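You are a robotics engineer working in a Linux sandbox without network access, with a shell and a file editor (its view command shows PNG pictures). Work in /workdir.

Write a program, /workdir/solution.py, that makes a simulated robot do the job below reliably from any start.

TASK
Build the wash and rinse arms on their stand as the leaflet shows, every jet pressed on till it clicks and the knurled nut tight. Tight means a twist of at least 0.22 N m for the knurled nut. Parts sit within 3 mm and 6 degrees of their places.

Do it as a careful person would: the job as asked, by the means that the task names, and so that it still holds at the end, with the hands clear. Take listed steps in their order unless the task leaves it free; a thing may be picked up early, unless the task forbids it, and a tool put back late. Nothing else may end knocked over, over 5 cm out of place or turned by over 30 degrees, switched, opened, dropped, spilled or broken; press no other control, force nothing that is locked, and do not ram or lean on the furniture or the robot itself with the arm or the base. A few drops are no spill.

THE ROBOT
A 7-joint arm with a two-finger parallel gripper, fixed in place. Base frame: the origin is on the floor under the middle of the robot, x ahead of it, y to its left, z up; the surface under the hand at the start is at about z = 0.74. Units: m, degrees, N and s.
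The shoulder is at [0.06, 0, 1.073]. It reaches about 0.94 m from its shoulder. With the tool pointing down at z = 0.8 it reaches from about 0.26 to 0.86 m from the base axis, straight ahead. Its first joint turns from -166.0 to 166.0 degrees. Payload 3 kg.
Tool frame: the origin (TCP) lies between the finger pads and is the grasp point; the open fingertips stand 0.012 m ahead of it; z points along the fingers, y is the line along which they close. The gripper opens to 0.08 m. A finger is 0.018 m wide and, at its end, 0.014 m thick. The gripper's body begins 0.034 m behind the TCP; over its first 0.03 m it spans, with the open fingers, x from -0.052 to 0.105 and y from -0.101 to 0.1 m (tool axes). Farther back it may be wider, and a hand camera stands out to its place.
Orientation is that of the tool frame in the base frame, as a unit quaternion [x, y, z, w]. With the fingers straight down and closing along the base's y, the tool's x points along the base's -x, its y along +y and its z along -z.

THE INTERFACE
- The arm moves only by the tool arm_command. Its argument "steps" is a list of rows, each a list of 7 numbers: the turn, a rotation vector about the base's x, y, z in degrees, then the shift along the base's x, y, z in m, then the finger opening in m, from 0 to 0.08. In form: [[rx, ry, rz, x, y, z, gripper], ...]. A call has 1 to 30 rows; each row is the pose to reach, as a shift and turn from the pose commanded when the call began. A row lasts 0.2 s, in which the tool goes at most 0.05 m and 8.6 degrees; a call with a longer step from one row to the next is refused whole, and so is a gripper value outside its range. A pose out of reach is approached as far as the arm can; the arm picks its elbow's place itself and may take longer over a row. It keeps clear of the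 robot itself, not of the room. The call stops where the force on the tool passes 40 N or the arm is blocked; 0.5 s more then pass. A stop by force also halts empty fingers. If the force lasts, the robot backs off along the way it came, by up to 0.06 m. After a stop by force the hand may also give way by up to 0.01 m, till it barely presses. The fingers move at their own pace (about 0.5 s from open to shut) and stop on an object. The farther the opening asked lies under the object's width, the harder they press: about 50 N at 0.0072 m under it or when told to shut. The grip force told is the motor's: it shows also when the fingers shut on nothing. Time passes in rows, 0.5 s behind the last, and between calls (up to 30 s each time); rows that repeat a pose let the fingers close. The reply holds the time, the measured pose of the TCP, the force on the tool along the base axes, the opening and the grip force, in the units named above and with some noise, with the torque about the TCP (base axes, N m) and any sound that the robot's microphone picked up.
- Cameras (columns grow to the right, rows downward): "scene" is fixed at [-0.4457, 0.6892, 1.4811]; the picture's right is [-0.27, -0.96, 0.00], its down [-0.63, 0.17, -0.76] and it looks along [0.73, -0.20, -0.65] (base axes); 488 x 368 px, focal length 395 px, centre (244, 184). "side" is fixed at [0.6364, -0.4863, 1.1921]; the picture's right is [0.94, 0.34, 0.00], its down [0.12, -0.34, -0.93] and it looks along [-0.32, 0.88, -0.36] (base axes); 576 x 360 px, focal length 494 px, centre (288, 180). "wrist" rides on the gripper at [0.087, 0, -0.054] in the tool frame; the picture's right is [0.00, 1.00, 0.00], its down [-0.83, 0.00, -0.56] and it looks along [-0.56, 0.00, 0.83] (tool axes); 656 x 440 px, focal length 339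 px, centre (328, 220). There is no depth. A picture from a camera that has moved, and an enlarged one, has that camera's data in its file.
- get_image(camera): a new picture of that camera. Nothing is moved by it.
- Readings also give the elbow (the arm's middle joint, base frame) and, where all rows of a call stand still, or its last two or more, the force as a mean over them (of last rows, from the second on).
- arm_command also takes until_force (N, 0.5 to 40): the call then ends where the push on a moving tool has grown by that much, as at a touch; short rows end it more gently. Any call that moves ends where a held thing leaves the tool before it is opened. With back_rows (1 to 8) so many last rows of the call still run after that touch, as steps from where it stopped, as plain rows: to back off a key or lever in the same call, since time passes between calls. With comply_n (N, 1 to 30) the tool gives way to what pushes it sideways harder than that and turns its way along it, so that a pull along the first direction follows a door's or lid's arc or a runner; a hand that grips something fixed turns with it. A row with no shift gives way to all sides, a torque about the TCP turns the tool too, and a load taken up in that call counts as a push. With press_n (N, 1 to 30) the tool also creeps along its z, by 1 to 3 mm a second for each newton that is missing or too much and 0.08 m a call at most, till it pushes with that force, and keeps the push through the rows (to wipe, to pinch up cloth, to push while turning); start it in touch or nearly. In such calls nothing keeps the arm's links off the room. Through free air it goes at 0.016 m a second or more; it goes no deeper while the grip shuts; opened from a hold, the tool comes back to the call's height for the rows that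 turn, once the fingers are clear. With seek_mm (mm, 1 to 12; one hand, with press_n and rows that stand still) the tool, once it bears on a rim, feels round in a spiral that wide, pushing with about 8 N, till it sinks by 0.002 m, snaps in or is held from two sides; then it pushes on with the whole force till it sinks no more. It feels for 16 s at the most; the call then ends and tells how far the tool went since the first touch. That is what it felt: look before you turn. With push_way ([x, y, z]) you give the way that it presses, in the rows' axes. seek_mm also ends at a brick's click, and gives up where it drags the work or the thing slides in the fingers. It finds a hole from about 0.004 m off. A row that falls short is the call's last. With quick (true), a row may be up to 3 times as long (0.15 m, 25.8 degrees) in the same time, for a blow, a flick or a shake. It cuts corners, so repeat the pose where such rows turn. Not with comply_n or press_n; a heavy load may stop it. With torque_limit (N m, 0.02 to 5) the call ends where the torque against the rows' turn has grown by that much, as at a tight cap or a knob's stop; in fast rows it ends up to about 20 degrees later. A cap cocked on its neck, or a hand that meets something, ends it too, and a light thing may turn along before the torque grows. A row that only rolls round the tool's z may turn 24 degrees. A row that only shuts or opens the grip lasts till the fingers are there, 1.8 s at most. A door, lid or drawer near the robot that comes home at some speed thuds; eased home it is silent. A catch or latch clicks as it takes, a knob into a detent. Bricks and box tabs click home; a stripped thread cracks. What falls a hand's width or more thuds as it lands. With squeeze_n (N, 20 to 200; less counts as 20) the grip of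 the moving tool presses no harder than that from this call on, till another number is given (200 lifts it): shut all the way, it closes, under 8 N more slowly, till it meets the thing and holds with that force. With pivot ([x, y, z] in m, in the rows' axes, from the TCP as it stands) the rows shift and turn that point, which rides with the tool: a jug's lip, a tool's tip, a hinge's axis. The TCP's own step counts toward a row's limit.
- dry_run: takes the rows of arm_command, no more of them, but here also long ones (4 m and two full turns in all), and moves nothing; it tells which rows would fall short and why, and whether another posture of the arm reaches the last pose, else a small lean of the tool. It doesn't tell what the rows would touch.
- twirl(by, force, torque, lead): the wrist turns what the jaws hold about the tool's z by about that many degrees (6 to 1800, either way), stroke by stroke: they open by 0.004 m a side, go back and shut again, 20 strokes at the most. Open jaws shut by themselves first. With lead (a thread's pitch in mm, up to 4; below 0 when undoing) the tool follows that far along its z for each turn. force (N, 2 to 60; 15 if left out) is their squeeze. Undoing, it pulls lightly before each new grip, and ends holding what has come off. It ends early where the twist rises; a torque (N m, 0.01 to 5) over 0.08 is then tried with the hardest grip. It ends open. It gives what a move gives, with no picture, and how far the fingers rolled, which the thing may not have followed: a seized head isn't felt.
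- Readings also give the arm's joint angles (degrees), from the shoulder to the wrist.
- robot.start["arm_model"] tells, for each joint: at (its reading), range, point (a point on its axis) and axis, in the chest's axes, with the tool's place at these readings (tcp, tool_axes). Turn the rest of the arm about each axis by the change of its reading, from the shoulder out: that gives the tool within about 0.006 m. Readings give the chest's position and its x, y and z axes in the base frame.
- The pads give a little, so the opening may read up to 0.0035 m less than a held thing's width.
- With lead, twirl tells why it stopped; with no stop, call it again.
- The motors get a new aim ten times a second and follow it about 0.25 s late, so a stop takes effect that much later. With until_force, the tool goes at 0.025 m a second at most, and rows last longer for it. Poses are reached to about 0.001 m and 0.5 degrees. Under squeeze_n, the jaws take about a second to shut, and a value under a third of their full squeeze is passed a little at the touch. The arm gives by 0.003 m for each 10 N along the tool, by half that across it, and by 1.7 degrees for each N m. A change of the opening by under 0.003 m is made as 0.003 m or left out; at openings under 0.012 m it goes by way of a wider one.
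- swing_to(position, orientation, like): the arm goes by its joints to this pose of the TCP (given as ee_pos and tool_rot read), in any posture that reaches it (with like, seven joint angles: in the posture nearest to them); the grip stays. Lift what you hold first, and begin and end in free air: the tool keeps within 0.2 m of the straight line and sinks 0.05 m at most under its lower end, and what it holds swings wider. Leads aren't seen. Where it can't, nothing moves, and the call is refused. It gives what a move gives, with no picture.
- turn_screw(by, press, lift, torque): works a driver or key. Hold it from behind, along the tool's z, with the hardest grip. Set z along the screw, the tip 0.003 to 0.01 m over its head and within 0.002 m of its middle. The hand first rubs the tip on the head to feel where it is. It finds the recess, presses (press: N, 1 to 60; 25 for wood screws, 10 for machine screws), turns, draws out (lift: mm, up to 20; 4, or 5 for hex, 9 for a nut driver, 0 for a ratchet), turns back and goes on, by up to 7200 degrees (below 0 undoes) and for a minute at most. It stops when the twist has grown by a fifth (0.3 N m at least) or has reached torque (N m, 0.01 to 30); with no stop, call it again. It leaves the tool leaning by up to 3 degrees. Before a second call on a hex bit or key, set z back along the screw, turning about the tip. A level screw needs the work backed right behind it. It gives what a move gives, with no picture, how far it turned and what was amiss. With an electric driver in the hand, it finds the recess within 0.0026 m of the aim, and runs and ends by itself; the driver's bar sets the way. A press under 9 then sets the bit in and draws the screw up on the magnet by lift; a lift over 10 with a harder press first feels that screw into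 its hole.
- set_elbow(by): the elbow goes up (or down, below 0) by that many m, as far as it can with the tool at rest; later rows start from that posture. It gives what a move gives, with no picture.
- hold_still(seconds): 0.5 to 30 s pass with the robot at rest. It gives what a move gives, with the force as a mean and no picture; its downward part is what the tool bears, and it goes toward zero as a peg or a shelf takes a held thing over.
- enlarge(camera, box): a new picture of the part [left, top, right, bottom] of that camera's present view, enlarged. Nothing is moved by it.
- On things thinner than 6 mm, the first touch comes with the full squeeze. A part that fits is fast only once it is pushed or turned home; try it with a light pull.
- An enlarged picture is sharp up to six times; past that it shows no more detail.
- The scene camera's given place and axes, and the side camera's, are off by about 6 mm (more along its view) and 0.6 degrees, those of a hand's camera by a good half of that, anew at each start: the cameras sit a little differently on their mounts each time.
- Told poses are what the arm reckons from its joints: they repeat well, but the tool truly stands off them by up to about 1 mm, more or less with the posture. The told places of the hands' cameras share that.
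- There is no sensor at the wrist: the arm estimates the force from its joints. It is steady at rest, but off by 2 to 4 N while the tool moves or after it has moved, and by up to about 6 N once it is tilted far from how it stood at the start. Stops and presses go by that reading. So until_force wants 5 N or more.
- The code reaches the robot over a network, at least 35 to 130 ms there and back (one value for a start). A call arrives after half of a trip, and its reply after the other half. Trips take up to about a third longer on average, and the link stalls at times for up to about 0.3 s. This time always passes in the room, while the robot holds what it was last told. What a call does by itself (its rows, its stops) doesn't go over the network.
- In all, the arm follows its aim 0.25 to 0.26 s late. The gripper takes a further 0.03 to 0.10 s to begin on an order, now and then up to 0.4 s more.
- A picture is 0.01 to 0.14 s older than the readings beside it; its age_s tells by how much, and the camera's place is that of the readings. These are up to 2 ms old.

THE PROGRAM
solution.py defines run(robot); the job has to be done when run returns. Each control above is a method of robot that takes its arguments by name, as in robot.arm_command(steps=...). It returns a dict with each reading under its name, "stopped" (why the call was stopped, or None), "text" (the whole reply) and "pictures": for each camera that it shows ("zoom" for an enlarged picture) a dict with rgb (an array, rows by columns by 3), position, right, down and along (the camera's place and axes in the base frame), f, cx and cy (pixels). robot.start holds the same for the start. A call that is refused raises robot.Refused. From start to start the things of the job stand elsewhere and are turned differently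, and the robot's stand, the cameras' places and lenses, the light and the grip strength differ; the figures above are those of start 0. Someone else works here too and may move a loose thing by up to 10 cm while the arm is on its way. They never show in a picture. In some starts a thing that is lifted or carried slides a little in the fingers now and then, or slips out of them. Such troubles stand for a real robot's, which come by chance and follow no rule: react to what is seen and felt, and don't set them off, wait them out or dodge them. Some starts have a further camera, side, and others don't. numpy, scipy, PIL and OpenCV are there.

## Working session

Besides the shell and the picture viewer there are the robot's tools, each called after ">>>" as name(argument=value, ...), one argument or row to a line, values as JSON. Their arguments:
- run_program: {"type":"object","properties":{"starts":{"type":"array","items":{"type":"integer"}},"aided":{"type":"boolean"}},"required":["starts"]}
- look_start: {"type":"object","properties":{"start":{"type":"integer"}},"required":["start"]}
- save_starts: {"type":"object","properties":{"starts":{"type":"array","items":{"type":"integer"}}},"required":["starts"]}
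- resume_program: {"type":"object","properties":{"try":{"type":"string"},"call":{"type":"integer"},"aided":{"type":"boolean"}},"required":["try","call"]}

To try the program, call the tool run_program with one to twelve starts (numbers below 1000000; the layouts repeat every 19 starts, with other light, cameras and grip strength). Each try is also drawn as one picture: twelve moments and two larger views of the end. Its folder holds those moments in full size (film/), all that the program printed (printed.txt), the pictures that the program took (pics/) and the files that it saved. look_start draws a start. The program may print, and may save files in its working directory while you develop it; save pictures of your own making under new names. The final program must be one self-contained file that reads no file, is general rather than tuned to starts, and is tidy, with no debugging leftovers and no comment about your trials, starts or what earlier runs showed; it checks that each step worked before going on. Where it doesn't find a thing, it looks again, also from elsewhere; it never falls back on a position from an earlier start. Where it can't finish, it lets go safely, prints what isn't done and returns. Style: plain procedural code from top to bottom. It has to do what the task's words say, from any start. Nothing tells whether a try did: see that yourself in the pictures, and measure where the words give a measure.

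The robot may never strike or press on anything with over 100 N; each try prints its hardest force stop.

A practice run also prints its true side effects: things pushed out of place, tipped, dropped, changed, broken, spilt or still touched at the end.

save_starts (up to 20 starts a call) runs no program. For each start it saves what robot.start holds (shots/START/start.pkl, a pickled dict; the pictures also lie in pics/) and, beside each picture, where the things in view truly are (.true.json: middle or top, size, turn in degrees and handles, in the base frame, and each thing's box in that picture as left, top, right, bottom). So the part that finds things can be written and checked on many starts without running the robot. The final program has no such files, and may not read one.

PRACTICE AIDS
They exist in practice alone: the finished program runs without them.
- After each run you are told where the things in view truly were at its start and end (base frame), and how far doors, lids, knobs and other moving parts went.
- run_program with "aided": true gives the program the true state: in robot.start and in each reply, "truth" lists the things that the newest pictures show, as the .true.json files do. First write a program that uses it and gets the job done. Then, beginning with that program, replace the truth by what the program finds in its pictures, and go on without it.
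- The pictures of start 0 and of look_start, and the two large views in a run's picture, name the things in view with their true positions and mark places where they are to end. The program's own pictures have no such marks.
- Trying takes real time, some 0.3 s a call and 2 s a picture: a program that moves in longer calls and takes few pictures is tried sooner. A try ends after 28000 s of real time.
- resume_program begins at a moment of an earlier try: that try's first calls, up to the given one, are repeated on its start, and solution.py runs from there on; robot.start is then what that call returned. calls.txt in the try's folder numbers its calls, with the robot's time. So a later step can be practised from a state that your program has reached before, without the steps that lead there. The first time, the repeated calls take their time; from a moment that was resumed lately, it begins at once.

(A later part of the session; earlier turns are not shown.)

```bash
cd /workdir && cat dev/fitdims.py dev/fit6.py dev/fit4.py dev/fit3.py dev/t1.py truths.py
```

```text
import sys; sys.path.insert(0,'dev')
from eng import *
np.set_printoptions(suppress=True,precision=3,linewidth=200)
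def withder(build,D,free):
    s0,r0=build(**D); S=[[s] for s in s0]; Rr=[[r] for r,_ in r0]
    for k in free:
        s1,r1=build(**{**D,k:D[k]+1e-3})
        for a,b,c in zip(S,s1,s0): a.append((b-c)/1e-3)
        for a,(b,_),(c,_) in zip(Rr,r1,r0): a.append((b-c)/1e-3)
    return shape([np.hstack(a) for a in S],[(np.hstack(a),sd) for a,(_,sd) in zip(Rr,r0)])
def fitdims(build,D,free,R,p,mk,x,cal=True,reaches=(8,8,5,5,3,3,2,2,2,2),perview=0,psig=(1,1,1,1,1,1)):
    # mk(x) -> list of (group,view)
    D=dict(D);nv=max(g for g,_ in mk(x))+1;dv=np.zeros((nv,6))
    for reach in reaches:
        M=withder(build,D,free);J=[];r=[];W=[];G=[]
        for g_,v in mk(x):
            v['pos']=v['pos']+dv[g_,:3];v['axes']=turn(dv[g_,3:])@v['axes']
            X,N,K=outline(M,R,p,v,4)
            if len(X)==0: continue
            P=X[:,:3]@R.T+p;uv=project(v,P)
            off,w=edges(v,uv,N,reach*(1 if v['f']<400 else 1.5))
            c=(P-v['pos'])@v['axes']
            g=v['f']/c[:,2:]*np.c_[N,-(N*c[:,:2]).sum(1)/c[:,2]]@v['axes'].T
            jd=np.einsum('nkj,nj->nk',X[:,3:].reshape(len(X),-1,3),g@R)
            jv=np.zeros((len(X),nv*6)); jv[:,g_*6:g_*6+6]=np.c_[-g,-np.cross(P-v['pos'],g)]
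            J.append(np.c_[g,np.cross(P-p,g),-g@v['axes'],-np.cross(P-v['pos'],g)@v['axes'],jd,jv]);r.append(off);W.append(w);G.append(np.full(len(w),g_))
        J=np.vstack(J);r=np.concatenate(r);W=np.concatenate(W);G=np.concatenate(G)
        sig=np.r_[psig,np.full(6,1e-2 if cal else 1e-9),np.full(len(free),1.),np.tile(np.r_[[1e-4]*3,[3e-4]*3]*max(perview,1e-6),nv)]
        cur=np.r_[np.zeros(12+len(free)),dv.ravel()]
        d=np.zeros(J.shape[1])
        for it in range(4):
            w=W/(1+((r-J@d)/(reach*.2))**2)
            d=np.linalg.solve((J*w[:,None]).T@J+np.diag(1/sig**2),(J*w[:,None]).T@r-cur/sig**2)
        p=p+d[:3];R=turn(d[3:6])@R;x=x+d[6:12]
        for k,e in zip(free,d[12:]): D[k]+=e
        dv+=d[12+len(free):].reshape(-1,6)
    e=abs(r-J@d)
    print('med res',np.median(e[W>.5]).round(3),'cal',x[:3]*1e3,np.degrees(x[3:]),'p',p*1e3,'rot',Rotation.from_matrix(R).as_euler('xyz',degrees=True))
    print({k:round(float(D[k]),2) for k in free})
    if perview: print("perview sd",dv.std(0)[:3]*1e3,np.degrees(dv.std(0)[3:]))
    return D,R,p,x
def stand(L=145,W=25,T=10,L2=120,T2=9.5,br=19,bz=26,bc=1.5,sr=5,tz=101,pr=4.2,pz=104,a0=124,a1=132,aw=20,az=31,ai=15.5,ah=36,at=43,b0=77,b1=85,bw=16,bzz=69,bi=11.5,bh=74,bt=80,aw2=20,bw2=16):
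    S=[block((-L,L),(-W,W),(0,T)),block((-W,W),(-L2,L2),(0,T2)),lathe([(br,T),(br,bz-bc),(br-bc,bz)]),lathe([(sr,bz),(sr,tz)]),lathe([(pr,tz),(pr,pz)])]
    for s in (1,-1):
        S.append(block((s*a0,s*a1),(-aw,aw),(T,az))); S.append(block((-bw,bw),(s*b0,s*b1),(T,bzz)))
        for t in (1,-1):
            S.append(np.array([[s*x,t*y,z] for x in (a0,a1) for y,z in ((ai,az),(ai,ah),(aw2,at),(aw2,az))])*MM)
            S.append(np.array([[t*y,s*x,z] for x in (b0,b1) for y,z in ((bi,bzz),(bi,bh),(bw2,bt),(bw2,bzz))])*MM)
    return S,[]
if __name__=='__main__':
    import pickle,inspect
    log=pickle.load(open('runs/006_start3/calib.pkl','rb'))[:9]
    D={k:v.default for k,v in inspect.signature(stand).parameters.items()}
    x0=np.r_[np.array([0.6,-0.93,-4.05])/1e3,np.radians([-0.388,0.077,-0.214])]
    for mode in ('told','ee'):
        E=turn(np.radians([0,0.19,0.01])) if mode=='ee' else np.eye(3)
        def mk(x): return [(i,mkview(c,x,E@np.stack([c['right'],c['down'],c['along']],1))) for i,l in enumerate(log) for c in [l[2]]+l[3]]
        R=turn([0,0,np.radians(-45)]);p=np.array([.414,.405,.739])
        D1,R,p,x=fitdims(stand,D,[],R,p,mk,x0,reaches=(8,8,5))
        D1,R,p,x=fitdims(stand,D1,list(D),R,p,mk,x)
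        D1,R,p,x=fitdims(stand,D1,list(D),R,p,mk,x,perview=1,reaches=(2,2,2))
    M=shape(*stand(**D1)); V=mk(x)
    cv2.imwrite('tmp/a.png',np.vstack([np.hstack([draw(V[k][1],M,R,p) for k in ks]) for ks in ((0,1,5),(8,9,15))]))
import sys,glob; sys.path.insert(0,'dev')
from fit3 import *
from util import loadpic
def stand(L=144.5,W=24.65,T=12,L2=119.6,br=19.9,bz=30,bc=1.4,sr=4.95,tz=101.6,pr=4,pz=104,a0=127.05,a1=134.3,aw=20.85,az=34.7,ai=17,ah=39.75,at=44.6,b0=76.13,b1=83.85,bw=15.6,bzz=72.9,bi=12,bh=77.9,bt=82.6,aw2=20.95,bw2=16.1):
    th=.05
    S=[block((-L,L),(-W,W),(T-th,T)),block((-W,W),(-L2,L2),(T-th,T)),lathe([(br,bz-bc-.5),(br,bz-bc),(br-bc,bz)],n=24),lathe([(sr,bz),(sr,tz)]),lathe([(pr,tz),(pr,pz)])]
    for s in (1,-1):
        S.append(block((s*a0,s*a1),(-aw,aw),(T,az))); S.append(block((-bw,bw),(s*b0,s*b1),(T,bzz)))
        for t in (1,-1):
            S.append(np.array([[s*x,t*y,z] for x in (a0,a1) for y,z in ((ai,az),(ai,ah),(aw2,at),(aw2,az))])*MM)
            S.append(np.array([[t*y,s*x,z] for x in (b0,b1) for y,z in ((bi,bzz),(bi,bh),(bw2,bt),(bw2,bzz))])*MM)
    return S,[]
defs=lambda f:{k:v.default for k,v in inspect.signature(f).parameters.items()}
if __name__=='__main__':
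  D=defs(stand)
  for f,p0,yaw in (('runs/007_start14/calib.pkl',[.424,.4267,.74],-44.45),('runs/007_start9/calib.pkl',[.3532,.4207,.74],-47.3)):
    full=pickle.load(open(f,'rb')); E,d,x=pickle.load(open(f.replace('calib','cal_ee'),'rb'))
    log=[l for l in full if l[0]=='stand']
    def mk(x): return [(i,mkview(c,x,E@np.stack([c['right'],c['down'],c['along']],1),c['position']-d)) for i,l in enumerate(log) for c in [l[2]]+l[3]]
    R=turn([0,0,np.radians(yaw)]);p=np.array(p0)
    D1,R,p,_=fitdims(stand,D,[k for k in D if k!='pz'],R,p,mk,x,cal=False,perview=1,reaches=(3,)*3+(2,)*4)
    print('ref',x[:3]*1e3,np.degrees(x[3:]))
    fitdims(stand,D,[],R,p,mk,x,cal=True,perview=1,reaches=(2,)*7)
  full=pickle.load(open('runs/006_start3/calib.pkl','rb')); E0,d=worlderr(full);E=E0.T
  log=full[:9]
  D1,R,p,x=fitdims(stand,D,[],turn([0,0,np.radians(-45)]),np.array([.4124,.4043,.74]),mk,np.r_[0,-.001,-.003,np.radians([-.3,.1,-.2])],cal=True,perview=1,reaches=(5,3,3)+(2,)*7)
  pickle.dump((E,d,x),open('runs/006_start3/cal_ee.pkl','wb'))
  from util import rect
  def as_c(v): return dict(position=v['pos'],right=v['axes'][:,0],down=v['axes'][:,1],along=v['axes'][:,2],f=v['f'],cx=v['centre'][0],cy=v['centre'][1],rgb=v['rgb'])
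  rows=[]
  for k,O,z in ((9,[.1573,.6555],.764),(11,[.1573,.6555],.764),(12,[.6545,.1585],.762),(14,[.6545,.1585],.762)):
    log=full[k:k+1];e=np.array([1,1,0])/2**.5;e2=np.array([-1,1,0])/2**.5
    ims=[rect(as_c(v),[*O,z],e,e2,(-.17,.17),(-.03,.03),.00018) for _,v in mk(x)]
    im=ims[0]
    for j in ims[2:]+ims[1:2]:
        m=j.min(2)>20;im[m]=j[m]
    rows.append(im)
  cv2.imwrite('tmp/a.png',np.vstack(rows))
import sys; sys.path.insert(0,'dev')
from fit3 import *
def lines(w,ya=9.3,ya2=9.3,xa=8.75,zt=11.6,zr=-6.5,yd=8,yd2=8,zd=-6.5):
    L=[]
    for s in (1,-1):
        h=w/2
        L+= [[(xa,s*(h+ya),-5),(xa,s*(h+ya2),10)],[(8.5,s*(h+2),zt),(8.5,s*(h+8),zt)],[(-8.75,s*(h+1.5),zr),(-8.75,s*(h+7),zr)],[(-7,s*(h+yd),zd),(7,s*(h+yd2),zd)]]
    return np.array(L)*MM
for f in ('runs/007_start9/calib.pkl','runs/007_start14/calib.pkl'):
    full=pickle.load(open(f,'rb')); E,d,x=pickle.load(open(f.replace('calib','cal_ee'),'rb'))
    V=[(l[1]['width']*1e3,mkview(c,x,C,np.array([.08657,0,-.05335]))) for l in full if l[0]=='finger' for c in l[3]]
    D={k:v.default for k,v in list(inspect.signature(lines).parameters.items())[1:]}
    names=list(D); q=np.array([D[k] for k in names]+[0.]); t=np.linspace(0,1,20)[None,:,None]
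    def pts(w,q):
        L=lines(w,*q[:-1])+[0,q[-1]*MM,0]; return (L[:,:1]*(1-t)+L[:,1:]*t).reshape(-1,3),np.repeat(L[:,1]-L[:,0],20,0)
    for reach in (12,8,5,3,3):
        obs=[]
        for w,v in V:
            P,T=pts(w,q);uv=project(v,P);N=unit(project(v,P+T*.01)-uv)@[[0,1],[-1,0]]
            ok=(uv>5).all(1)&(uv<[650,435]).all(1)
            off,wt=edges(v,uv[ok],N[ok],reach); obs.append((ok,uv[ok]+off[:,None]*N[ok],N[ok],wt))
        res=lambda q:np.concatenate([((project(v,pts(w,q)[0][ok])-u)*N).sum(1)*wt for (w,v),(ok,u,N,wt) in zip(V,obs)])
        s=least_squares(res,q,loss='cauchy',f_scale=reach*.2);q=s.x
    print(dict(zip(names+['dy'],q.round(2).tolist())),np.median(abs(s.fun)))
    ims=[]
    for w,v in V:
        im=v['rgb'][...,::-1].copy()
        for u in project(v,pts(w,q)[0]): cv2.circle(im,(int(u[0]),int(u[1])),1,(0,0,255),-1)
        ims.append(im)
    cv2.imwrite('tmp/a.png',np.vstack([np.hstack(ims[:3]),np.hstack(ims[3:])]))
import sys; sys.path.insert(0,'dev')
from fitdims import *
import pickle,inspect
from scipy.optimize import least_squares
C=np.array([[0,-0.82707,-0.56216],[1,0,0],[0,-0.56216,0.82707]]);CP=np.array([0.0866,0,-0.05355])
def worlderr(log):
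    def res(x):
        o=[]
        for l in log:
            R=Rotation.from_quat(l[1]['tool_rot']).as_matrix(); c=l[2]
            Rc=np.stack([c['right'],c['down'],c['along']],1)
            Rm=turn(x[:3])@R@C@turn(x[3:6])
            Rt=turn(x[:3]).T@Rc@(C@turn(x[3:6])).T
            o.append(np.r_[Rotation.from_matrix(Rc@Rm.T).as_rotvec(degrees=True),1e3*(c['position']-l[1]['ee_pos']-Rt@x[6:9]-x[9:12])])
        return np.array(o)
    r=least_squares(lambda x:res(x).ravel(),np.zeros(12),x_scale=1e-3)
    print('E',np.degrees(r.x[:3]),'C',np.degrees(r.x[3:6]),'c',r.x[6:9]*1e3,'d',r.x[9:]*1e3,res(r.x).std(0))
    return turn(r.x[:3]),r.x[9:]
def jet(r=9,h=12,r2=3.2,H=18.6,ro=1.5,Ho=18.8):
    return [lathe([(r,0),(r,h),(r2,H)])],[(ring(ro,Ho),1),(ring(r,h),1)][:1]
if __name__=='__main__':
  for f in ('runs/007_start9/calib.pkl','runs/007_start14/calib.pkl'):
    full=pickle.load(open(f,'rb')); E0,d0=worlderr(full)
    log=[l for l in full if l[0]=='jet']
    D={k:v.default for k,v in inspect.signature(jet).parameters.items()}
    for mode in ('ee','told'):
        print(mode)
        E,d=(E0.T,d0) if mode=='ee' else (np.eye(3),0)
        def mk(x): return [(i,mkview(c,x,E@np.stack([c['right'],c['down'],c['along']],1),c['position']-d)) for i,l in enumerate(log) for c in l[3]]
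        # coarse by colour centroid
        def cen(v):
            m=(v['rgb'][...,0].astype(int)-v['rgb'][...,1])>15; y,x=np.nonzero(m); return np.array([x.mean(),y.mean()])+.5
        V=mk(np.zeros(6));cs=[cen(v) for _,v in V]
        def rr(x): return np.concatenate([project(dict(v,pos=v['pos']+v['axes']@x[:3],axes=v['axes']@turn(x[3:6])),x[6:])-c for (_,v),c in zip(V,cs)])
        s=least_squares(rr,np.r_[np.zeros(6),log[0][4]],x_scale=1e-3).x
        R=np.eye(3);p=s[6:]-[0,0,.008];x=s[:6]
        D1,R,p,x=fitdims(jet,D,list(D),R,p,mk,x,reaches=(8,8,5,5,5,3,3,3),psig=(1,1,1,1e-6,1e-6,1e-6))
        D1,R,p,x=fitdims(jet,D1,list(D),R,p,mk,x,perview=2,reaches=(3,2,2,2),psig=(1,1,1,1e-6,1e-6,1e-6)) 
        pickle.dump((E,d,x),open(f.replace('calib','cal_'+mode),'wb'))
import pickle,numpy as np
from scipy.spatial.transform import Rotation as Rot
np.set_printoptions(suppress=True,precision=2,linewidth=200)
log=pickle.load(open('runs/006_start3/calib.pkl','rb'))
m=pickle.load(open('shots/3/start.pkl','rb'))['arm_model']
def fk(q):
    R=np.eye(3);t=np.zeros(3)
    for a,p,d in zip(m['axis'],m['point'],np.radians(np.array(q)-m['at'])):
        a=np.array(a)/np.linalg.norm(a);r=Rot.from_rotvec(a*d).as_matrix();t=t+R@(p-r@p);R=R@r
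    return R@m['tcp']+t+[0,0,1.073],R@np.array(m['tool_axes']).T
print(m)
al=np.array([-0.5627,0,0.8267]);C=np.stack([[0,1,0],np.cross(al,[0,1,0]),al],1)
for l in log:
    R=Rot.from_quat(l[1]['tool_rot']).as_matrix(); c=l[2]
    Rc=np.stack([c['right'],c['down'],c['along']],1)@C.T
    pc=c['position']-Rc@[0.0866,0,-0.0535]
    p,Rf=fk(l[1]['joint angles'])
    print(np.array(l[1]['joint angles']).round(),'cam-ee',(pc-l[1]['ee_pos'])*1e3,Rot.from_matrix(Rc@R.T).as_rotvec(degrees=True),'fk-ee',(p-l[1]['ee_pos'])*1e3,Rot.from_matrix(Rf@R.T).as_rotvec(degrees=True),l[1]['chest position'])
from scipy.optimize import least_squares
def res(x):
    o=[]
    for l in log:
        R=Rot.from_quat(l[1]['tool_rot']).as_matrix(); c=l[2]
        Rc=np.stack([c['right'],c['down'],c['along']],1)
        Rm=Rot.from_rotvec(x[:3]).as_matrix()@R@C@Rot.from_rotvec(x[3:6]).as_matrix()
        Rt=Rot.from_rotvec(x[:3]).as_matrix().T@Rc@(C@Rot.from_rotvec(x[3:6]).as_matrix()).T
        o.append(np.r_[Rot.from_matrix(Rc@Rm.T).as_rotvec(degrees=True),1e3*(c['position']-l[1]['ee_pos']-Rt@x[6:9]-x[9:12])])
    return np.array(o)
r=least_squares(lambda x:res(x).ravel(),np.zeros(12),x_scale=1e-3)
print(np.degrees(r.x[:6]),r.x[6:]*1e3); print(res(r.x))
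np.set_printoptions(precision=5);print(C@Rot.from_rotvec(r.x[3:6]).as_matrix())
import json,glob,numpy as np
def load(s):
    out={}
    for f in glob.glob(f'shots/{s}/pics/*.true.json'):
        for t in json.load(open(f))['things']:
            out[(t['name'],tuple(t['centre']))]=t
    return list(out.values())
if __name__=='__main__':
  for s in range(19):
    T=load(s)
    st=[t for t in T if 'stand' in t['name']][0]
    print('START',s,'stand',st['centre'],st['yaw'],'r=%.2f az=%.0f'%(np.hypot(st['centre'][0]-.06,st['centre'][1]),np.degrees(np.arctan2(st['centre'][1],st['centre'][0]-.06))),len(T))
    a=np.radians(st['yaw']);R=np.array([[np.cos(a),np.sin(a)],[-np.sin(a),np.cos(a)]])
    row=[]
    for t in sorted(T,key=lambda t:t['name']):
        if t is st: continue
        p=R@(np.array(t['centre'][:2])-st['centre'][:2])
        row.append('%s(%.0f,%.0f,z%.0f,t%d,r%.0f)'%(t['name'].split()[0][:5],p[0]*1e3,p[1]*1e3,(t['centre'][2]-.74)*1e3,t['tilt'],100*np.hypot(t['centre'][0]-.06,t['centre'][1])))
    print('   ',' '.join(row))
```

View /workdir/start0/pics/000_scene.png

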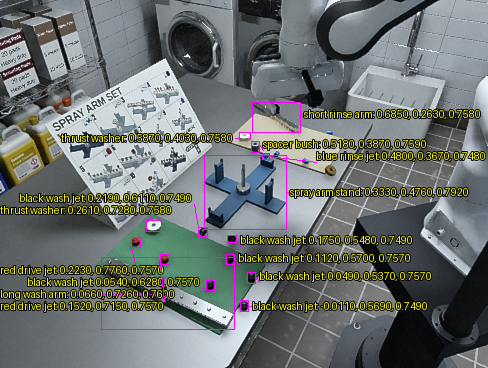

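View /workdir/start0/pics/000_side.png

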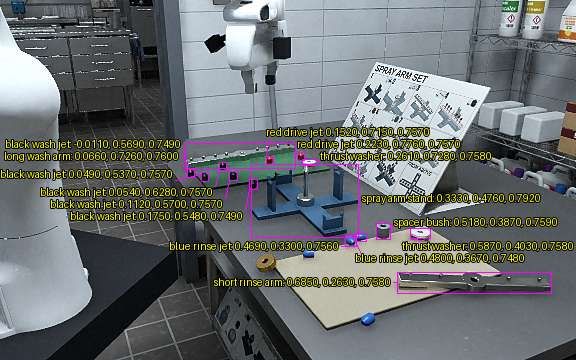

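View /workdir/start0/pics/000_wrist.png

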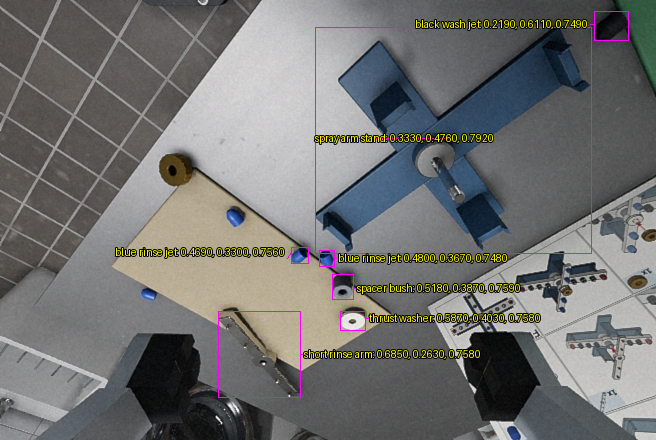

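```bash
cd /workdir && python3 truths.py; ls runs/*/ | head -60; cat shots/0/pics/000_scene.true.json | head -60; cat dev/x2.py dev/x3.py dev/x5.py
```

```text
START 0 stand [0.333, 0.476, 0.792] -48.0 r=0.55 az=60 16
    black(-300,-106,z17,t0,r63) black(-235,-170,z17,t0,r54) black(-299,-193,z9,t0,r57) black(-218,-101,z17,t0,r57) black(-159,-69,z9,t132,r56) black(-177,6,z9,t90,r63) blue(200,3,z16,t90,r53) blue(179,36,z8,t90,r56) long(-364,-31,z20,t0,r73) red(-297,119,z17,t0,r79) red(-299,25,z17,t0,r72) short(394,119,z18,t7,r68) space(190,78,z19,t0,r60) thrus(-235,115,z18,t0,r76) thrus(224,140,z18,t0,r66)
START 1 stand [0.478, 0.327, 0.792] -36.0 r=0.53 az=38 16
    black(-428,16,z9,t131,r60) black(-262,14,z17,t0,r54) black(-184,-106,z9,t131,r41) black(-306,-117,z17,t0,r42) black(-302,-25,z17,t0,r51) black(-183,39,z9,t0,r55) blue(403,25,z8,t90,r77) blue(394,-44,z8,t90,r71) long(-354,62,z20,t0,r61) red(-410,144,z9,t0,r71) red(-270,200,z17,t0,r72) short(342,-48,z18,t0,r67) space(217,52,z19,t0,r67) thrus(-214,166,z18,t0,r68) thrus(240,94,z18,t0,r72)
START 2 stand [0.348, 0.416, 0.792] -41.0 r=0.51 az=55 16
    black(-250,-52,z17,t0,r54) black(-310,-47,z17,t0,r58) black(-182,-33,z9,t90,r53) black(-430,-51,z9,t0,r66) black(-299,-175,z9,t0,r48) black(-284,30,z17,t0,r63) blue(411,-121,z8,t90,r52) blue(185,-156,z16,t90,r37) long(-354,10,z20,t0,r66) red(-259,224,z9,t0,r79) red(-292,137,z17,t0,r73) short(342,-39,z18,t0,r54) space(270,15,z19,t0,r56) thrus(-224,126,z18,t0,r69) thrus(224,90,z18,t0,r62)
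START 3 stand [0.413, 0.404, 0.792] -45.0 r=0.54 az=49 16
    black(-267,-83,z17,t0,r54) black(-262,24,z17,t0,r63) black(-206,37,z17,t0,r62) black(-177,-139,z9,t90,r45) black(-223,-92,z17,t0,r51) black(-265,-47,z17,t0,r57) blue(400,12,z8,t90,r66) blue(262,-162,z16,t90,r44) long(-358,-3,z20,t0,r66) red(-308,146,z17,t0,r76) red(-293,205,z9,t0,r81) short(345,-3,z18,t0,r62) space(285,128,z19,t0,r71) thrus(-237,122,z18,t0,r71) thrus(224,122,z18,t0,r68)
START 4 stand [0.249, 0.548, 0.792] 0.0 r=0.58 az=71 16
    black(-274,-120,z17,t0,r44) black(-239,-195,z17,t0,r36) black(-183,-192,z9,t90,r36) black(-326,-74,z17,t0,r49) black(-214,-68,z17,t0,r48) black(-270,-15,z17,t0,r54) blue(411,52,z8,t125,r85) blue(204,-171,z16,t90,r54) long(-375,-45,z20,t0,r54) red(-265,223,z9,t0,r77) red(-225,194,z9,t0,r74) short(379,-14,z18,t0,r78) space(180,121,z15,t24,r76) thrus(-262,88,z18,t0,r64) thrus(231,102,z18,t0,r77)
START 5 stand [0.389, 0.434, 0.792] -46.0 r=0.54 az=53 16
    black(-249,-50,z17,t0,r59) black(-180,51,z9,t131,r65) black(-282,-95,z17,t0,r57) black(-170,-160,z9,t131,r46) black(-249,-144,z17,t0,r52) black(-211,-21,z17,t0,r59) blue(183,-54,z16,t90,r49) blue(321,-103,z16,t90,r50) long(-397,-49,z20,t0,r69) red(-311,213,z9,t0,r85) red(-303,113,z17,t0,r76) short(357,49,z18,t0,r65) space(266,167,z19,t0,r73) thrus(-250,114,z18,t0,r73) thrus(209,122,z18,t0,r67)
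START 6 stand [0.605, 0.152, 0.792] -92.0 r=0.57 az=16 16
    black(-169,103,z9,t131,r73) black(-193,-7,z17,t0,r65) black(-196,-184,z9,t132,r51) black(-400,0,z9,t0,r79) black(-221,-83,z17,t0,r60) black(-174,-105,z9,t0,r55) blue(172,-18,z9,t0,r52) blue(276,-20,z16,t90,r53) long(-350,8,z20,t0,r76) red(-458,61,z9,t0,r87) red(-232,227,z9,t0,r87) short(347,16,z18,t0,r58) space(209,87,z19,t0,r63) thrus(-233,137,z18,t0,r79) thrus(229,145,z18,t0,r69)
START 7 stand [0.516, -0.375, 0.792] -135.0 r=0.59 az=-39 16
    black(-402,-30,z9,t0,r72) black(-250,-127,z17,t0,r55) black(-160,0,z9,t180,r63) black(-286,-115,z17,t0,r58) black(-180,-82,z9,t0,r56) black(-163,-125,z9,t131,r51) blue(168,-170,z8,t90,r43) blue(265,-69,z16,t90,r56) long(-353,-5,z20,t0,r71) red(-261,233,z9,t0,r88) red(-287,154,z17,t0,r82) short(403,-103,z17,t7,r60) space(103,161,z11,t0,r75) thrus(-231,120,z18,t0,r76) thrus(230,120,z18,t0,r73)
START 8 stand [0.651, 0.143, 0.792] -86.0 r=0.61 az=14 16
    black(-309,-168,z17,t0,r60) black(-284,15,z17,t0,r73) black(-169,48,z9,t131,r70) black(-214,-170,z17,t0,r53) black(-419,-96,z9,t0,r72) black(-218,-103,z17,t0,r59) blue(137,-212,z8,t90,r39) blue(205,-219,z16,t90,r39) long(-360,-1,z20,t0,r76) red(-404,127,z9,t0,r89) red(-276,91,z17,t0,r79) short(336,-55,z18,t0,r59) space(250,2,z19,t0,r62) thrus(-230,115,z18,t0,r79) thrus(218,73,z18,t0,r68)
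START 9 stand [0.354, 0.42, 0.792] -47.0 r=0.51 az=55 16
    black(-209,-210,z9,t0,r43) black(-296,-143,z17,t0,r54) black(-285,-108,z17,t0,r56) black(-263,-233,z9,t90,r46) black(-289,-21,z17,t0,r62) black(-303,-70,z17,t0,r60) blue(307,10,z16,t90,r55) blue(178,-88,z8,t90,r42) long(-355,-34,z20,t0,r66) red(-265,195,z9,t0,r79) red(-228,37,z17,t0,r63) short(379,107,z18,t0,r67) space(159,57,z12,t90,r56) thrus(-237,95,z18,t0,r69) thrus(223,110,z18,t0,r62)
START 10 stand [0.464, 0.48, 0.792] -48.0 r=0.63 az=50 16
    black(-384,-73,z9,t0,r72) black(-231,-149,z17,t0,r57) black(-228,-88,z17,t0,r62) black(-191,-40,z17,t0,r64) black(-231,16,z17,t0,r71) black(-390,-15,z9,t0,r77) blue(355,-133,z16,t90,r56) blue(306,-144,z16,t90,r53) long(-337,-14,z20,t0,r74) red(-396,50,z9,t0,r83) red(-288,136,z17,t0,r84) short(351,27,z18,t0,r70) space(208,83,z19,t0,r71) thrus(-220,115,z18,t0,r80) thrus(218,140,z18,t0,r77)
START 11 stand [0.427, 0.51, 0.792] -44.0 r=0.63 az=54 16
    black(-274,-83,z17,t0,r65) black(-185,-130,z17,t0,r56) black(-228,-166,z9,t0,r56) black(-192,-43,z17,t0,r64) black(-187,-7,z17,t0,r67) black(-260,-24,z17,t0,r69) blue(314,-138,z16,t90,r53) blue(230,-160,z16,t90,r48) long(-332,24,z20,t0,r77) red(-420,61,z9,t0,r85) red(-232,185,z17,t0,r87) short(407,-84,z17,t10,r62) space(300,194,z11,t0,r84) thrus(-219,142,z18,t0,r82) thrus(241,134,z18,t0,r77)
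START 12 stand [0.244, 0.512, 0.792] -2.0 r=0.54 az=70 16
    black(-394,-69,z9,t0,r50) black(-288,-184,z9,t90,r36) black(-219,-11,z17,t0,r51) black(-398,-15,z9,t0,r55) black(-273,-109,z17,t0,r42) black(-221,-99,z17,t0,r42) blue(337,-129,z16,t90,r64) blue(307,1,z16,t90,r70) long(-333,-1,z20,t0,r54) red(-239,290,z9,t0,r81) red(-255,112,z17,t0,r64) short(363,19,z18,t0,r75) space(262,214,z12,t90,r85) thrus(-211,124,z18,t0,r64) thrus(242,145,z18,t0,r78)
START 13 stand [0.354, 0.406, 0.792] -40.0 r=0.50 az=54 16
    black(-285,-43,z17,t0,r56) black(-210,-3,z17,t0,r55) black(-293,86,z17,t0,r67) black(-317,-10,z17,t0,r60) black(-203,101,z17,t0,r65) black(-246,-96,z17,t0,r49) blue(218,-51,z16,t90,r48) blue(192,41,z16,t90,r56) long(-361,69,z20,t0,r69) red(-460,120,z9,t0,r79) red(-295,170,z17,t0,r75) short(357,-80,z18,t0,r53) space(134,187,z11,t0,r69) thrus(-228,183,z18,t0,r73) thrus(230,143,z18,t0,r67)
START 14 stand [0.424, 0.426, 0.792] -45.0 r=0.56 az=49 16
    black(-283,-228,z9,t131,r47) black(-336,-87,z17,t0,r61) black(-294,-116,z17,t0,r56) black(-191,52,z17,t0,r65) black(-175,-121,z9,t0,r49) black(-257,-95,z17,t0,r55) blue(269,-83,z16,t90,r53) blue(357,-175,z16,t90,r50) long(-400,-62,z18,t15,r67) red(-304,81,z17,t0,r73) red(-228,19,z17,t0,r64) short(374,83,z18,t0,r72) space(252,181,z11,t0,r77) thrus(-229,99,z18,t0,r71) thrus(227,101,z18,t0,r68)
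START 15 stand [0.426, 0.535, 0.792] -46.0 r=0.65 az=56 16
    black(-222,-5,z17,t0,r72) black(-273,-44,z17,t0,r72) black(-200,-59,z9,t0,r66) black(-200,-164,z9,t0,r58) black(-301,-2,z17,t0,r77) black(-312,-85,z17,t0,r71) blue(427,68,z8,t90,r76) blue(180,-157,z16,t90,r48) long(-375,-11,z20,t0,r80) red(-313,84,z17,t0,r85) red(-254,37,z17,t0,r77) short(286,-59,z18,t0,r60) space(242,197,z11,t0,r84) thrus(-255,116,z18,t0,r84) thrus(205,125,z18,t0,r76)
START 16 stand [0.469, 0.38, 0.792] -41.0 r=0.56 az=43 16
    black(-277,6,z17,t0,r60) black(-198,-106,z9,t0,r47) black(-312,-78,z17,t0,r54) black(-172,55,z9,t132,r62) black(-308,53,z17,t0,r66) black(-190,26,z9,t0,r60) blue(432,99,z8,t90,r82) blue(212,-154,z16,t90,r48) long(-362,49,z20,t0,r68) red(-237,246,z9,t180,r82) red(-303,213,z17,t0,r81) short(341,-3,z18,t0,r68) space(278,36,z19,t0,r68) thrus(-232,167,z18,t0,r74) thrus(229,130,z18,t0,r74)
START 17 stand [0.416, 0.402, 0.792] -48.0 r=0.54 az=48 16
    black(-280,-27,z17,t0,r61) black(-167,-116,z9,t94,r48) black(-404,-149,z9,t0,r60) black(-231,-57,z17,t0,r56) black(-193,-150,z17,t0,r46) black(-179,-62,z9,t90,r53) blue(287,14,z16,t90,r59) blue(211,-70,z16,t90,r49) long(-361,-22,z20,t0,r66) red(-283,191,z9,t0,r80) red(-317,71,z17,t0,r71) short(351,-38,z18,t0,r57) space(300,149,z19,t0,r72) thrus(-246,109,z18,t0,r71) thrus(204,128,z18,t0,r68)
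START 18 stand [0.499, 0.347, 0.792] -53.0 r=0.56 az=38 16
    black(-391,-166,z9,t0,r56) black(-415,-107,z9,t131,r62) black(-197,-28,z17,t0,r57) black(-220,-108,z17,t0,r51) black(-173,39,z9,t90,r63) black(-276,-213,z17,t0,r45) blue(275,-70,z16,t90,r56) blue(332,-160,z16,t90,r51) long(-353,-73,z20,t0,r61) red(-455,-11,z9,t0,r72) red(-325,72,z17,t0,r72) short(397,36,z18,t8,r71) space(254,201,z11,t0,r80) thrus(-249,68,z18,t0,r68) thrus(221,127,z18,t0,r72)
runs/002_start2/:
calls.txt
film
film.png
pics
printed.txt
solution.py

runs/003_start2/:
calls.txt
film
film.png
pics
printed.txt
solution.py

runs/004_start2/:
calls.txt
film
film.png
pics
printed.txt
solution.py

runs/005_start2/:
calls.txt
film
film.png
pics
printed.txt
solution.py

runs/006_start3/:
cal_ee.pkl
calib.pkl
calls.txt
film
film.png
pics
printed.txt
solution.py

runs/007_start14/:
cal_ee.pkl
cal_told.pkl
calib.pkl
calls.txt
film
film.png
pics
printed.txt
solution.py

runs/007_start9/:
cal_ee.pkl
cal_told.pkl
calib.pkl
calls.txt
film
film.png
{"time_s": 0.0, "things": [{"name": "spray arm stand", "centre": [0.333, 0.476, 0.792], "size": [0.29, 0.24, 0.104], "yaw": -48.0, "tilt": 0, "foot_top_z": [0.74, 0.844], "box": [204, 155, 286, 229]}, {"name": "thrust washer", "centre": [0.261, 0.728, 0.758], "size": [0.036, 0.034, 0.005], "yaw": -45.0, "tilt": 0, "foot_top_z": [0.756, 0.761], "box": [146, 220, 161, 231]}, {"name": "long wash arm", "centre": [0.066, 0.726, 0.76], "size": [0.324, 0.046, 0.024], "yaw": -133.0, "tilt": 0, "foot_top_z": [0.748, 0.772], "box": [101, 257, 234, 329]}, {"name": "spacer bush", "centre": [0.518, 0.387, 0.759], "size": [0.026, 0.025, 0.022], "yaw": -73.0, "tilt": 0, "foot_top_z": [0.748, 0.77], "box": [251, 141, 259, 152]}, {"name": "short rinse arm", "centre": [0.685, 0.263, 0.758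], "size": [0.244, 0.036, 0.021], "yaw": -160.0, "tilt": 7, "foot_top_z": [0.739, 0.776], "box": [252, 102, 300, 132]}, {"name": "thrust washer", "centre": [0.587, 0.403, 0.758], "size": [0.036, 0.034, 0.005], "yaw": -45.0, "tilt": 0, "foot_top_z": [0.756, 0.761], "box": [239, 132, 250, 139]}, {"name": "black wash jet", "centre": [0.054, 0.628, 0.757], "size": [0.018, 0.018, 0.019], "yaw": -33.0, "tilt": 0, "foot_top_z": [0.748, 0.767], "box": [206, 280, 214, 290]}, {"name": "black wash jet", "centre": [0.049, 0.537, 0.757], "size": [0.018, 0.018, 0.019], "yaw": 19.0, "tilt": 0, "foot_top_z": [0.748, 0.767], "box": [247, 272, 255, 283]}, {"name": "black wash jet", "centre": [-0.011, 0.569, 0.749], "size": [0.018, 0.018, 0.019], "yaw": -14.0, "tilt": 0, "foot_top_z": [0.74, 0.759], "box": [240, 300, 248, 311]}, {"name": "black wash jet", "centre": [0.112, 0.57, 0.757], "size": [0.018, 0.018, 0.019], "yaw": 57.0, "tilt": 0, "foot_top_z": [0.748, 0.767], "box": [226, 254, 234, 264]}, {"name": "black wash jet", "centre": [0.175, 0.548, 0.749], "size": [0.018, 0.018, 0.019], "yaw": -75.0, "tilt": 132, "foot_top_z": [0.734, 0.763], "box": [227, 235, 236, 242]}, {"name": "black wash jet", "centre": [0.219, 0.611, 0.749], "size": [0.018, 0.018, 0.019], "yaw": 45.0, "tilt": 90, "foot_top_z": [0.738, 0.76], "box": [198, 227, 207, 236]}, {"name": "red drive jet", "centre": [0.223, 0.776, 0.757], "size": [0.018, 0.018, 0.019], "yaw": -160.0, "tilt": 0, "foot_top_z": [0.748, 0.767], "box": [131, 237, 140, 247]}, {"name": "red drive jet", "centre": [0.152, 0.715, 0.757], "size": [0.018, 0.018, 0.019], "yaw": 7.0, "tilt": 0, "foot_top_z": [0.748, 0.767], "box": [160, 254, 169, 264]}, {"name": "blue rinse jet", "centre": [0.469, 0.33, 0.756], "size": [0.016, 0.016, 0.019], "yaw": 45.0,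 "tilt": 90, "foot_top_z": [0.746, 0.765]}, {"name": "blue rinse jet", "centre": [0.48, 0.367, 0.748], "size": [0.016, 0.016, 0.019], "yaw": 22.0, "tilt": 90, "foot_top_z": [0.74, 0.756], "box": [262, 153, 269, 159]}]}def run(robot):
    S=np.array([0.348,0.416,0.74]); a=np.radians(-41); ex=np.array([np.cos(a),np.sin(a),0]); ey=np.array([-np.sin(a),np.cos(a),0]); ez=np.array([0,0,1.])
    def shot(P,d,yaw,tilt,zs):
        try: r=lookat(robot,P,d,down(yaw,tilt))
        except robot.Refused as e: print('refused',e); return
        print(r['ee_pos'],r['joint angles'],r['stopped'])
        c=robot.get_image(camera='wrist')['pictures']['wrist']
        for Q,k in zs: zoom(robot,c,Q,k)
    shot(S+0.05*ez,0.3,-131,0,[(S+0.06*ez,3),(S+.13*ex+.03*ez,5),(S+.08*ey+.06*ez,5)])
    shot(S+0.05*ez,0.33,-131,34,[(S+0.06*ez,5),(S+.13*ex+.03*ez,5),(S-.08*ey+.06*ez,5)])
    shot(S+0.05*ez,0.3,-221,-20,[(S+0.06*ez,3),(S+.13*ex+.03*ez,5),(S-.08*ey+.06*ez,5)])
    for P in ([0.262,0.658,0.758],[0.217,0.711,0.757],[0.189,0.511,0.749],[0.087,0.656,0.76],[0.562,0.25,0.759],[0.58,0.162,0.758],[0.385,0.177,0.756],[0.43,0.09,0.756]):
        az=np.degrees(np.arctan2(P[1],P[0]-.06))
        shot(P,0.22,az+180,-10,[(P,5)])
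def run(robot):
    c=robot.start['pictures']['side']
    P=np.array([0.50,-0.05,1.0])
    v=P-c['position']; az=np.degrees(np.arctan2(v[1],v[0]))
    for yaw in (az+90,az,az+180,az-90):
        r=swing(robot,P,down(yaw))
        print(r['ee_pos'],r['tool_rot'],r['joint angles'])
        u,w=proj(c,P+[0,0,0.07])
        z=robot.enlarge(camera='side',box=[float(u-170),max(0,float(w-106)),float(u+170),max(0,float(w-106))+212])
        u,w=proj(c,P+[0,0,0.015])
        z=robot.enlarge(camera='side',box=[float(u-64),float(w-40),float(u+64),float(w+40)])
    robot.enlarge(camera='wrist',box=[100,310,264,420])
    robot.enlarge(camera='wrist',box=[440,310,604,420])
    r=robot.arm_command(steps=[[0,0,0,0,0,0,0.018]]*2); print(r['text'])
    robot.enlarge(camera='wrist',box=[246,310,410,420])
    u,w=proj(c,P+[0,0,0.015])
    swing(robot,P,down(az))
    z=robot.enlarge(camera='side',box=[float(u-64),float(w-40),float(u+64),float(w+40)])
    r=swing(robot,P+[0,0,.05],down(az+180,-70)); print(r['text'])
    u,w=proj(c,P+[0,0,0.05])
    z=robot.enlarge(camera='side',box=[float(u-48),float(w-30),float(u+48),float(w+30)])
    z=robot.enlarge(camera='side',box=[float(u-128),max(0,float(w-80)),float(u+128),max(0,float(w-80))+160])
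def run(robot):
    T=robot.start['truth']
    st=[t for t in T if 'stand' in t['name']][0]
    S=np.array(st['centre']); S[2]=.74; A=st['yaw']; a=np.radians(A); ex=np.array([np.cos(a),np.sin(a),0]); ey=np.array([-np.sin(a),np.cos(a),0]); ez=np.array([0,0,1.])
    P=np.array(min([t for t in T if 'red' in t['name']],key=lambda t:np.hypot(*t['centre'][:2]))['centre'])
    az=np.degrees(np.arctan2(P[1],P[0]-.06))
    log=[]
    rng=np.random.default_rng(1)
    def rec(tag,zs):
        r=robot.hold_still(seconds=0.5)
        g=robot.get_image(camera='wrist'); c=g['pictures']['wrist']
        log.append((tag,{k:v for k,v in r.items() if k!='pictures'},c,[zoom(robot,c,Q,k) for Q,k in zs],P))
    for yaw in (0,-50,-100,0,50,100,150):
        for tilt,d,u,v in ((0,.18,0,.1),(25,.26,.4,-.2),(-22,.26,-.4,-.1)):
            R=down(az+180+yaw,tilt)
            if yaw==0: u=rng.uniform(-.5,.5)*(tilt!=0);v=rng.uniform(-.4,.1)*(tilt!=0);d+=rng.uniform(0,.1)
            ray=ALONG+u*np.array([0,1,0])+v*np.cross(ALONG,[0,1,0]); ray/=np.linalg.norm(ray)
            p=P-d*R@ray-R@CAM
            if p[2]<.83 or ((p-S)@ey>.12 and (p-S)@ex>-.33): continue
            try: swing(robot,p,R)
            except robot.Refused as e: print('refused',e); continue
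            rec('jet',[(P,6)])
    for d,yaw,tilt in ((.27,-90,0),(.25,-150,10),(.25,-30,10),(.28,-180,-10),(.28,0,-10)):
        lookat(robot,S+.03*ez,d,down(A+yaw,tilt)); rec('stand',[(S+.05*ez,2.5)])
    swing(robot,S+.2*ex-.0*ey+.1*ez,down(A+180))
    for w in (.08,.05,.02,.0):
        r=robot.arm_command(steps=[[0,0,0,0,0,0,w]]*3)
        p=np.array(r['ee_pos']);R=Rot.from_quat(r['tool_rot']).as_matrix()
        rec('finger',[(p+R@[0,s*(w/2+.008),0],3.5) for s in ((1,-1) if w>.03 else (0,))])
    pickle.dump(log,open('calib.pkl','wb'))
```

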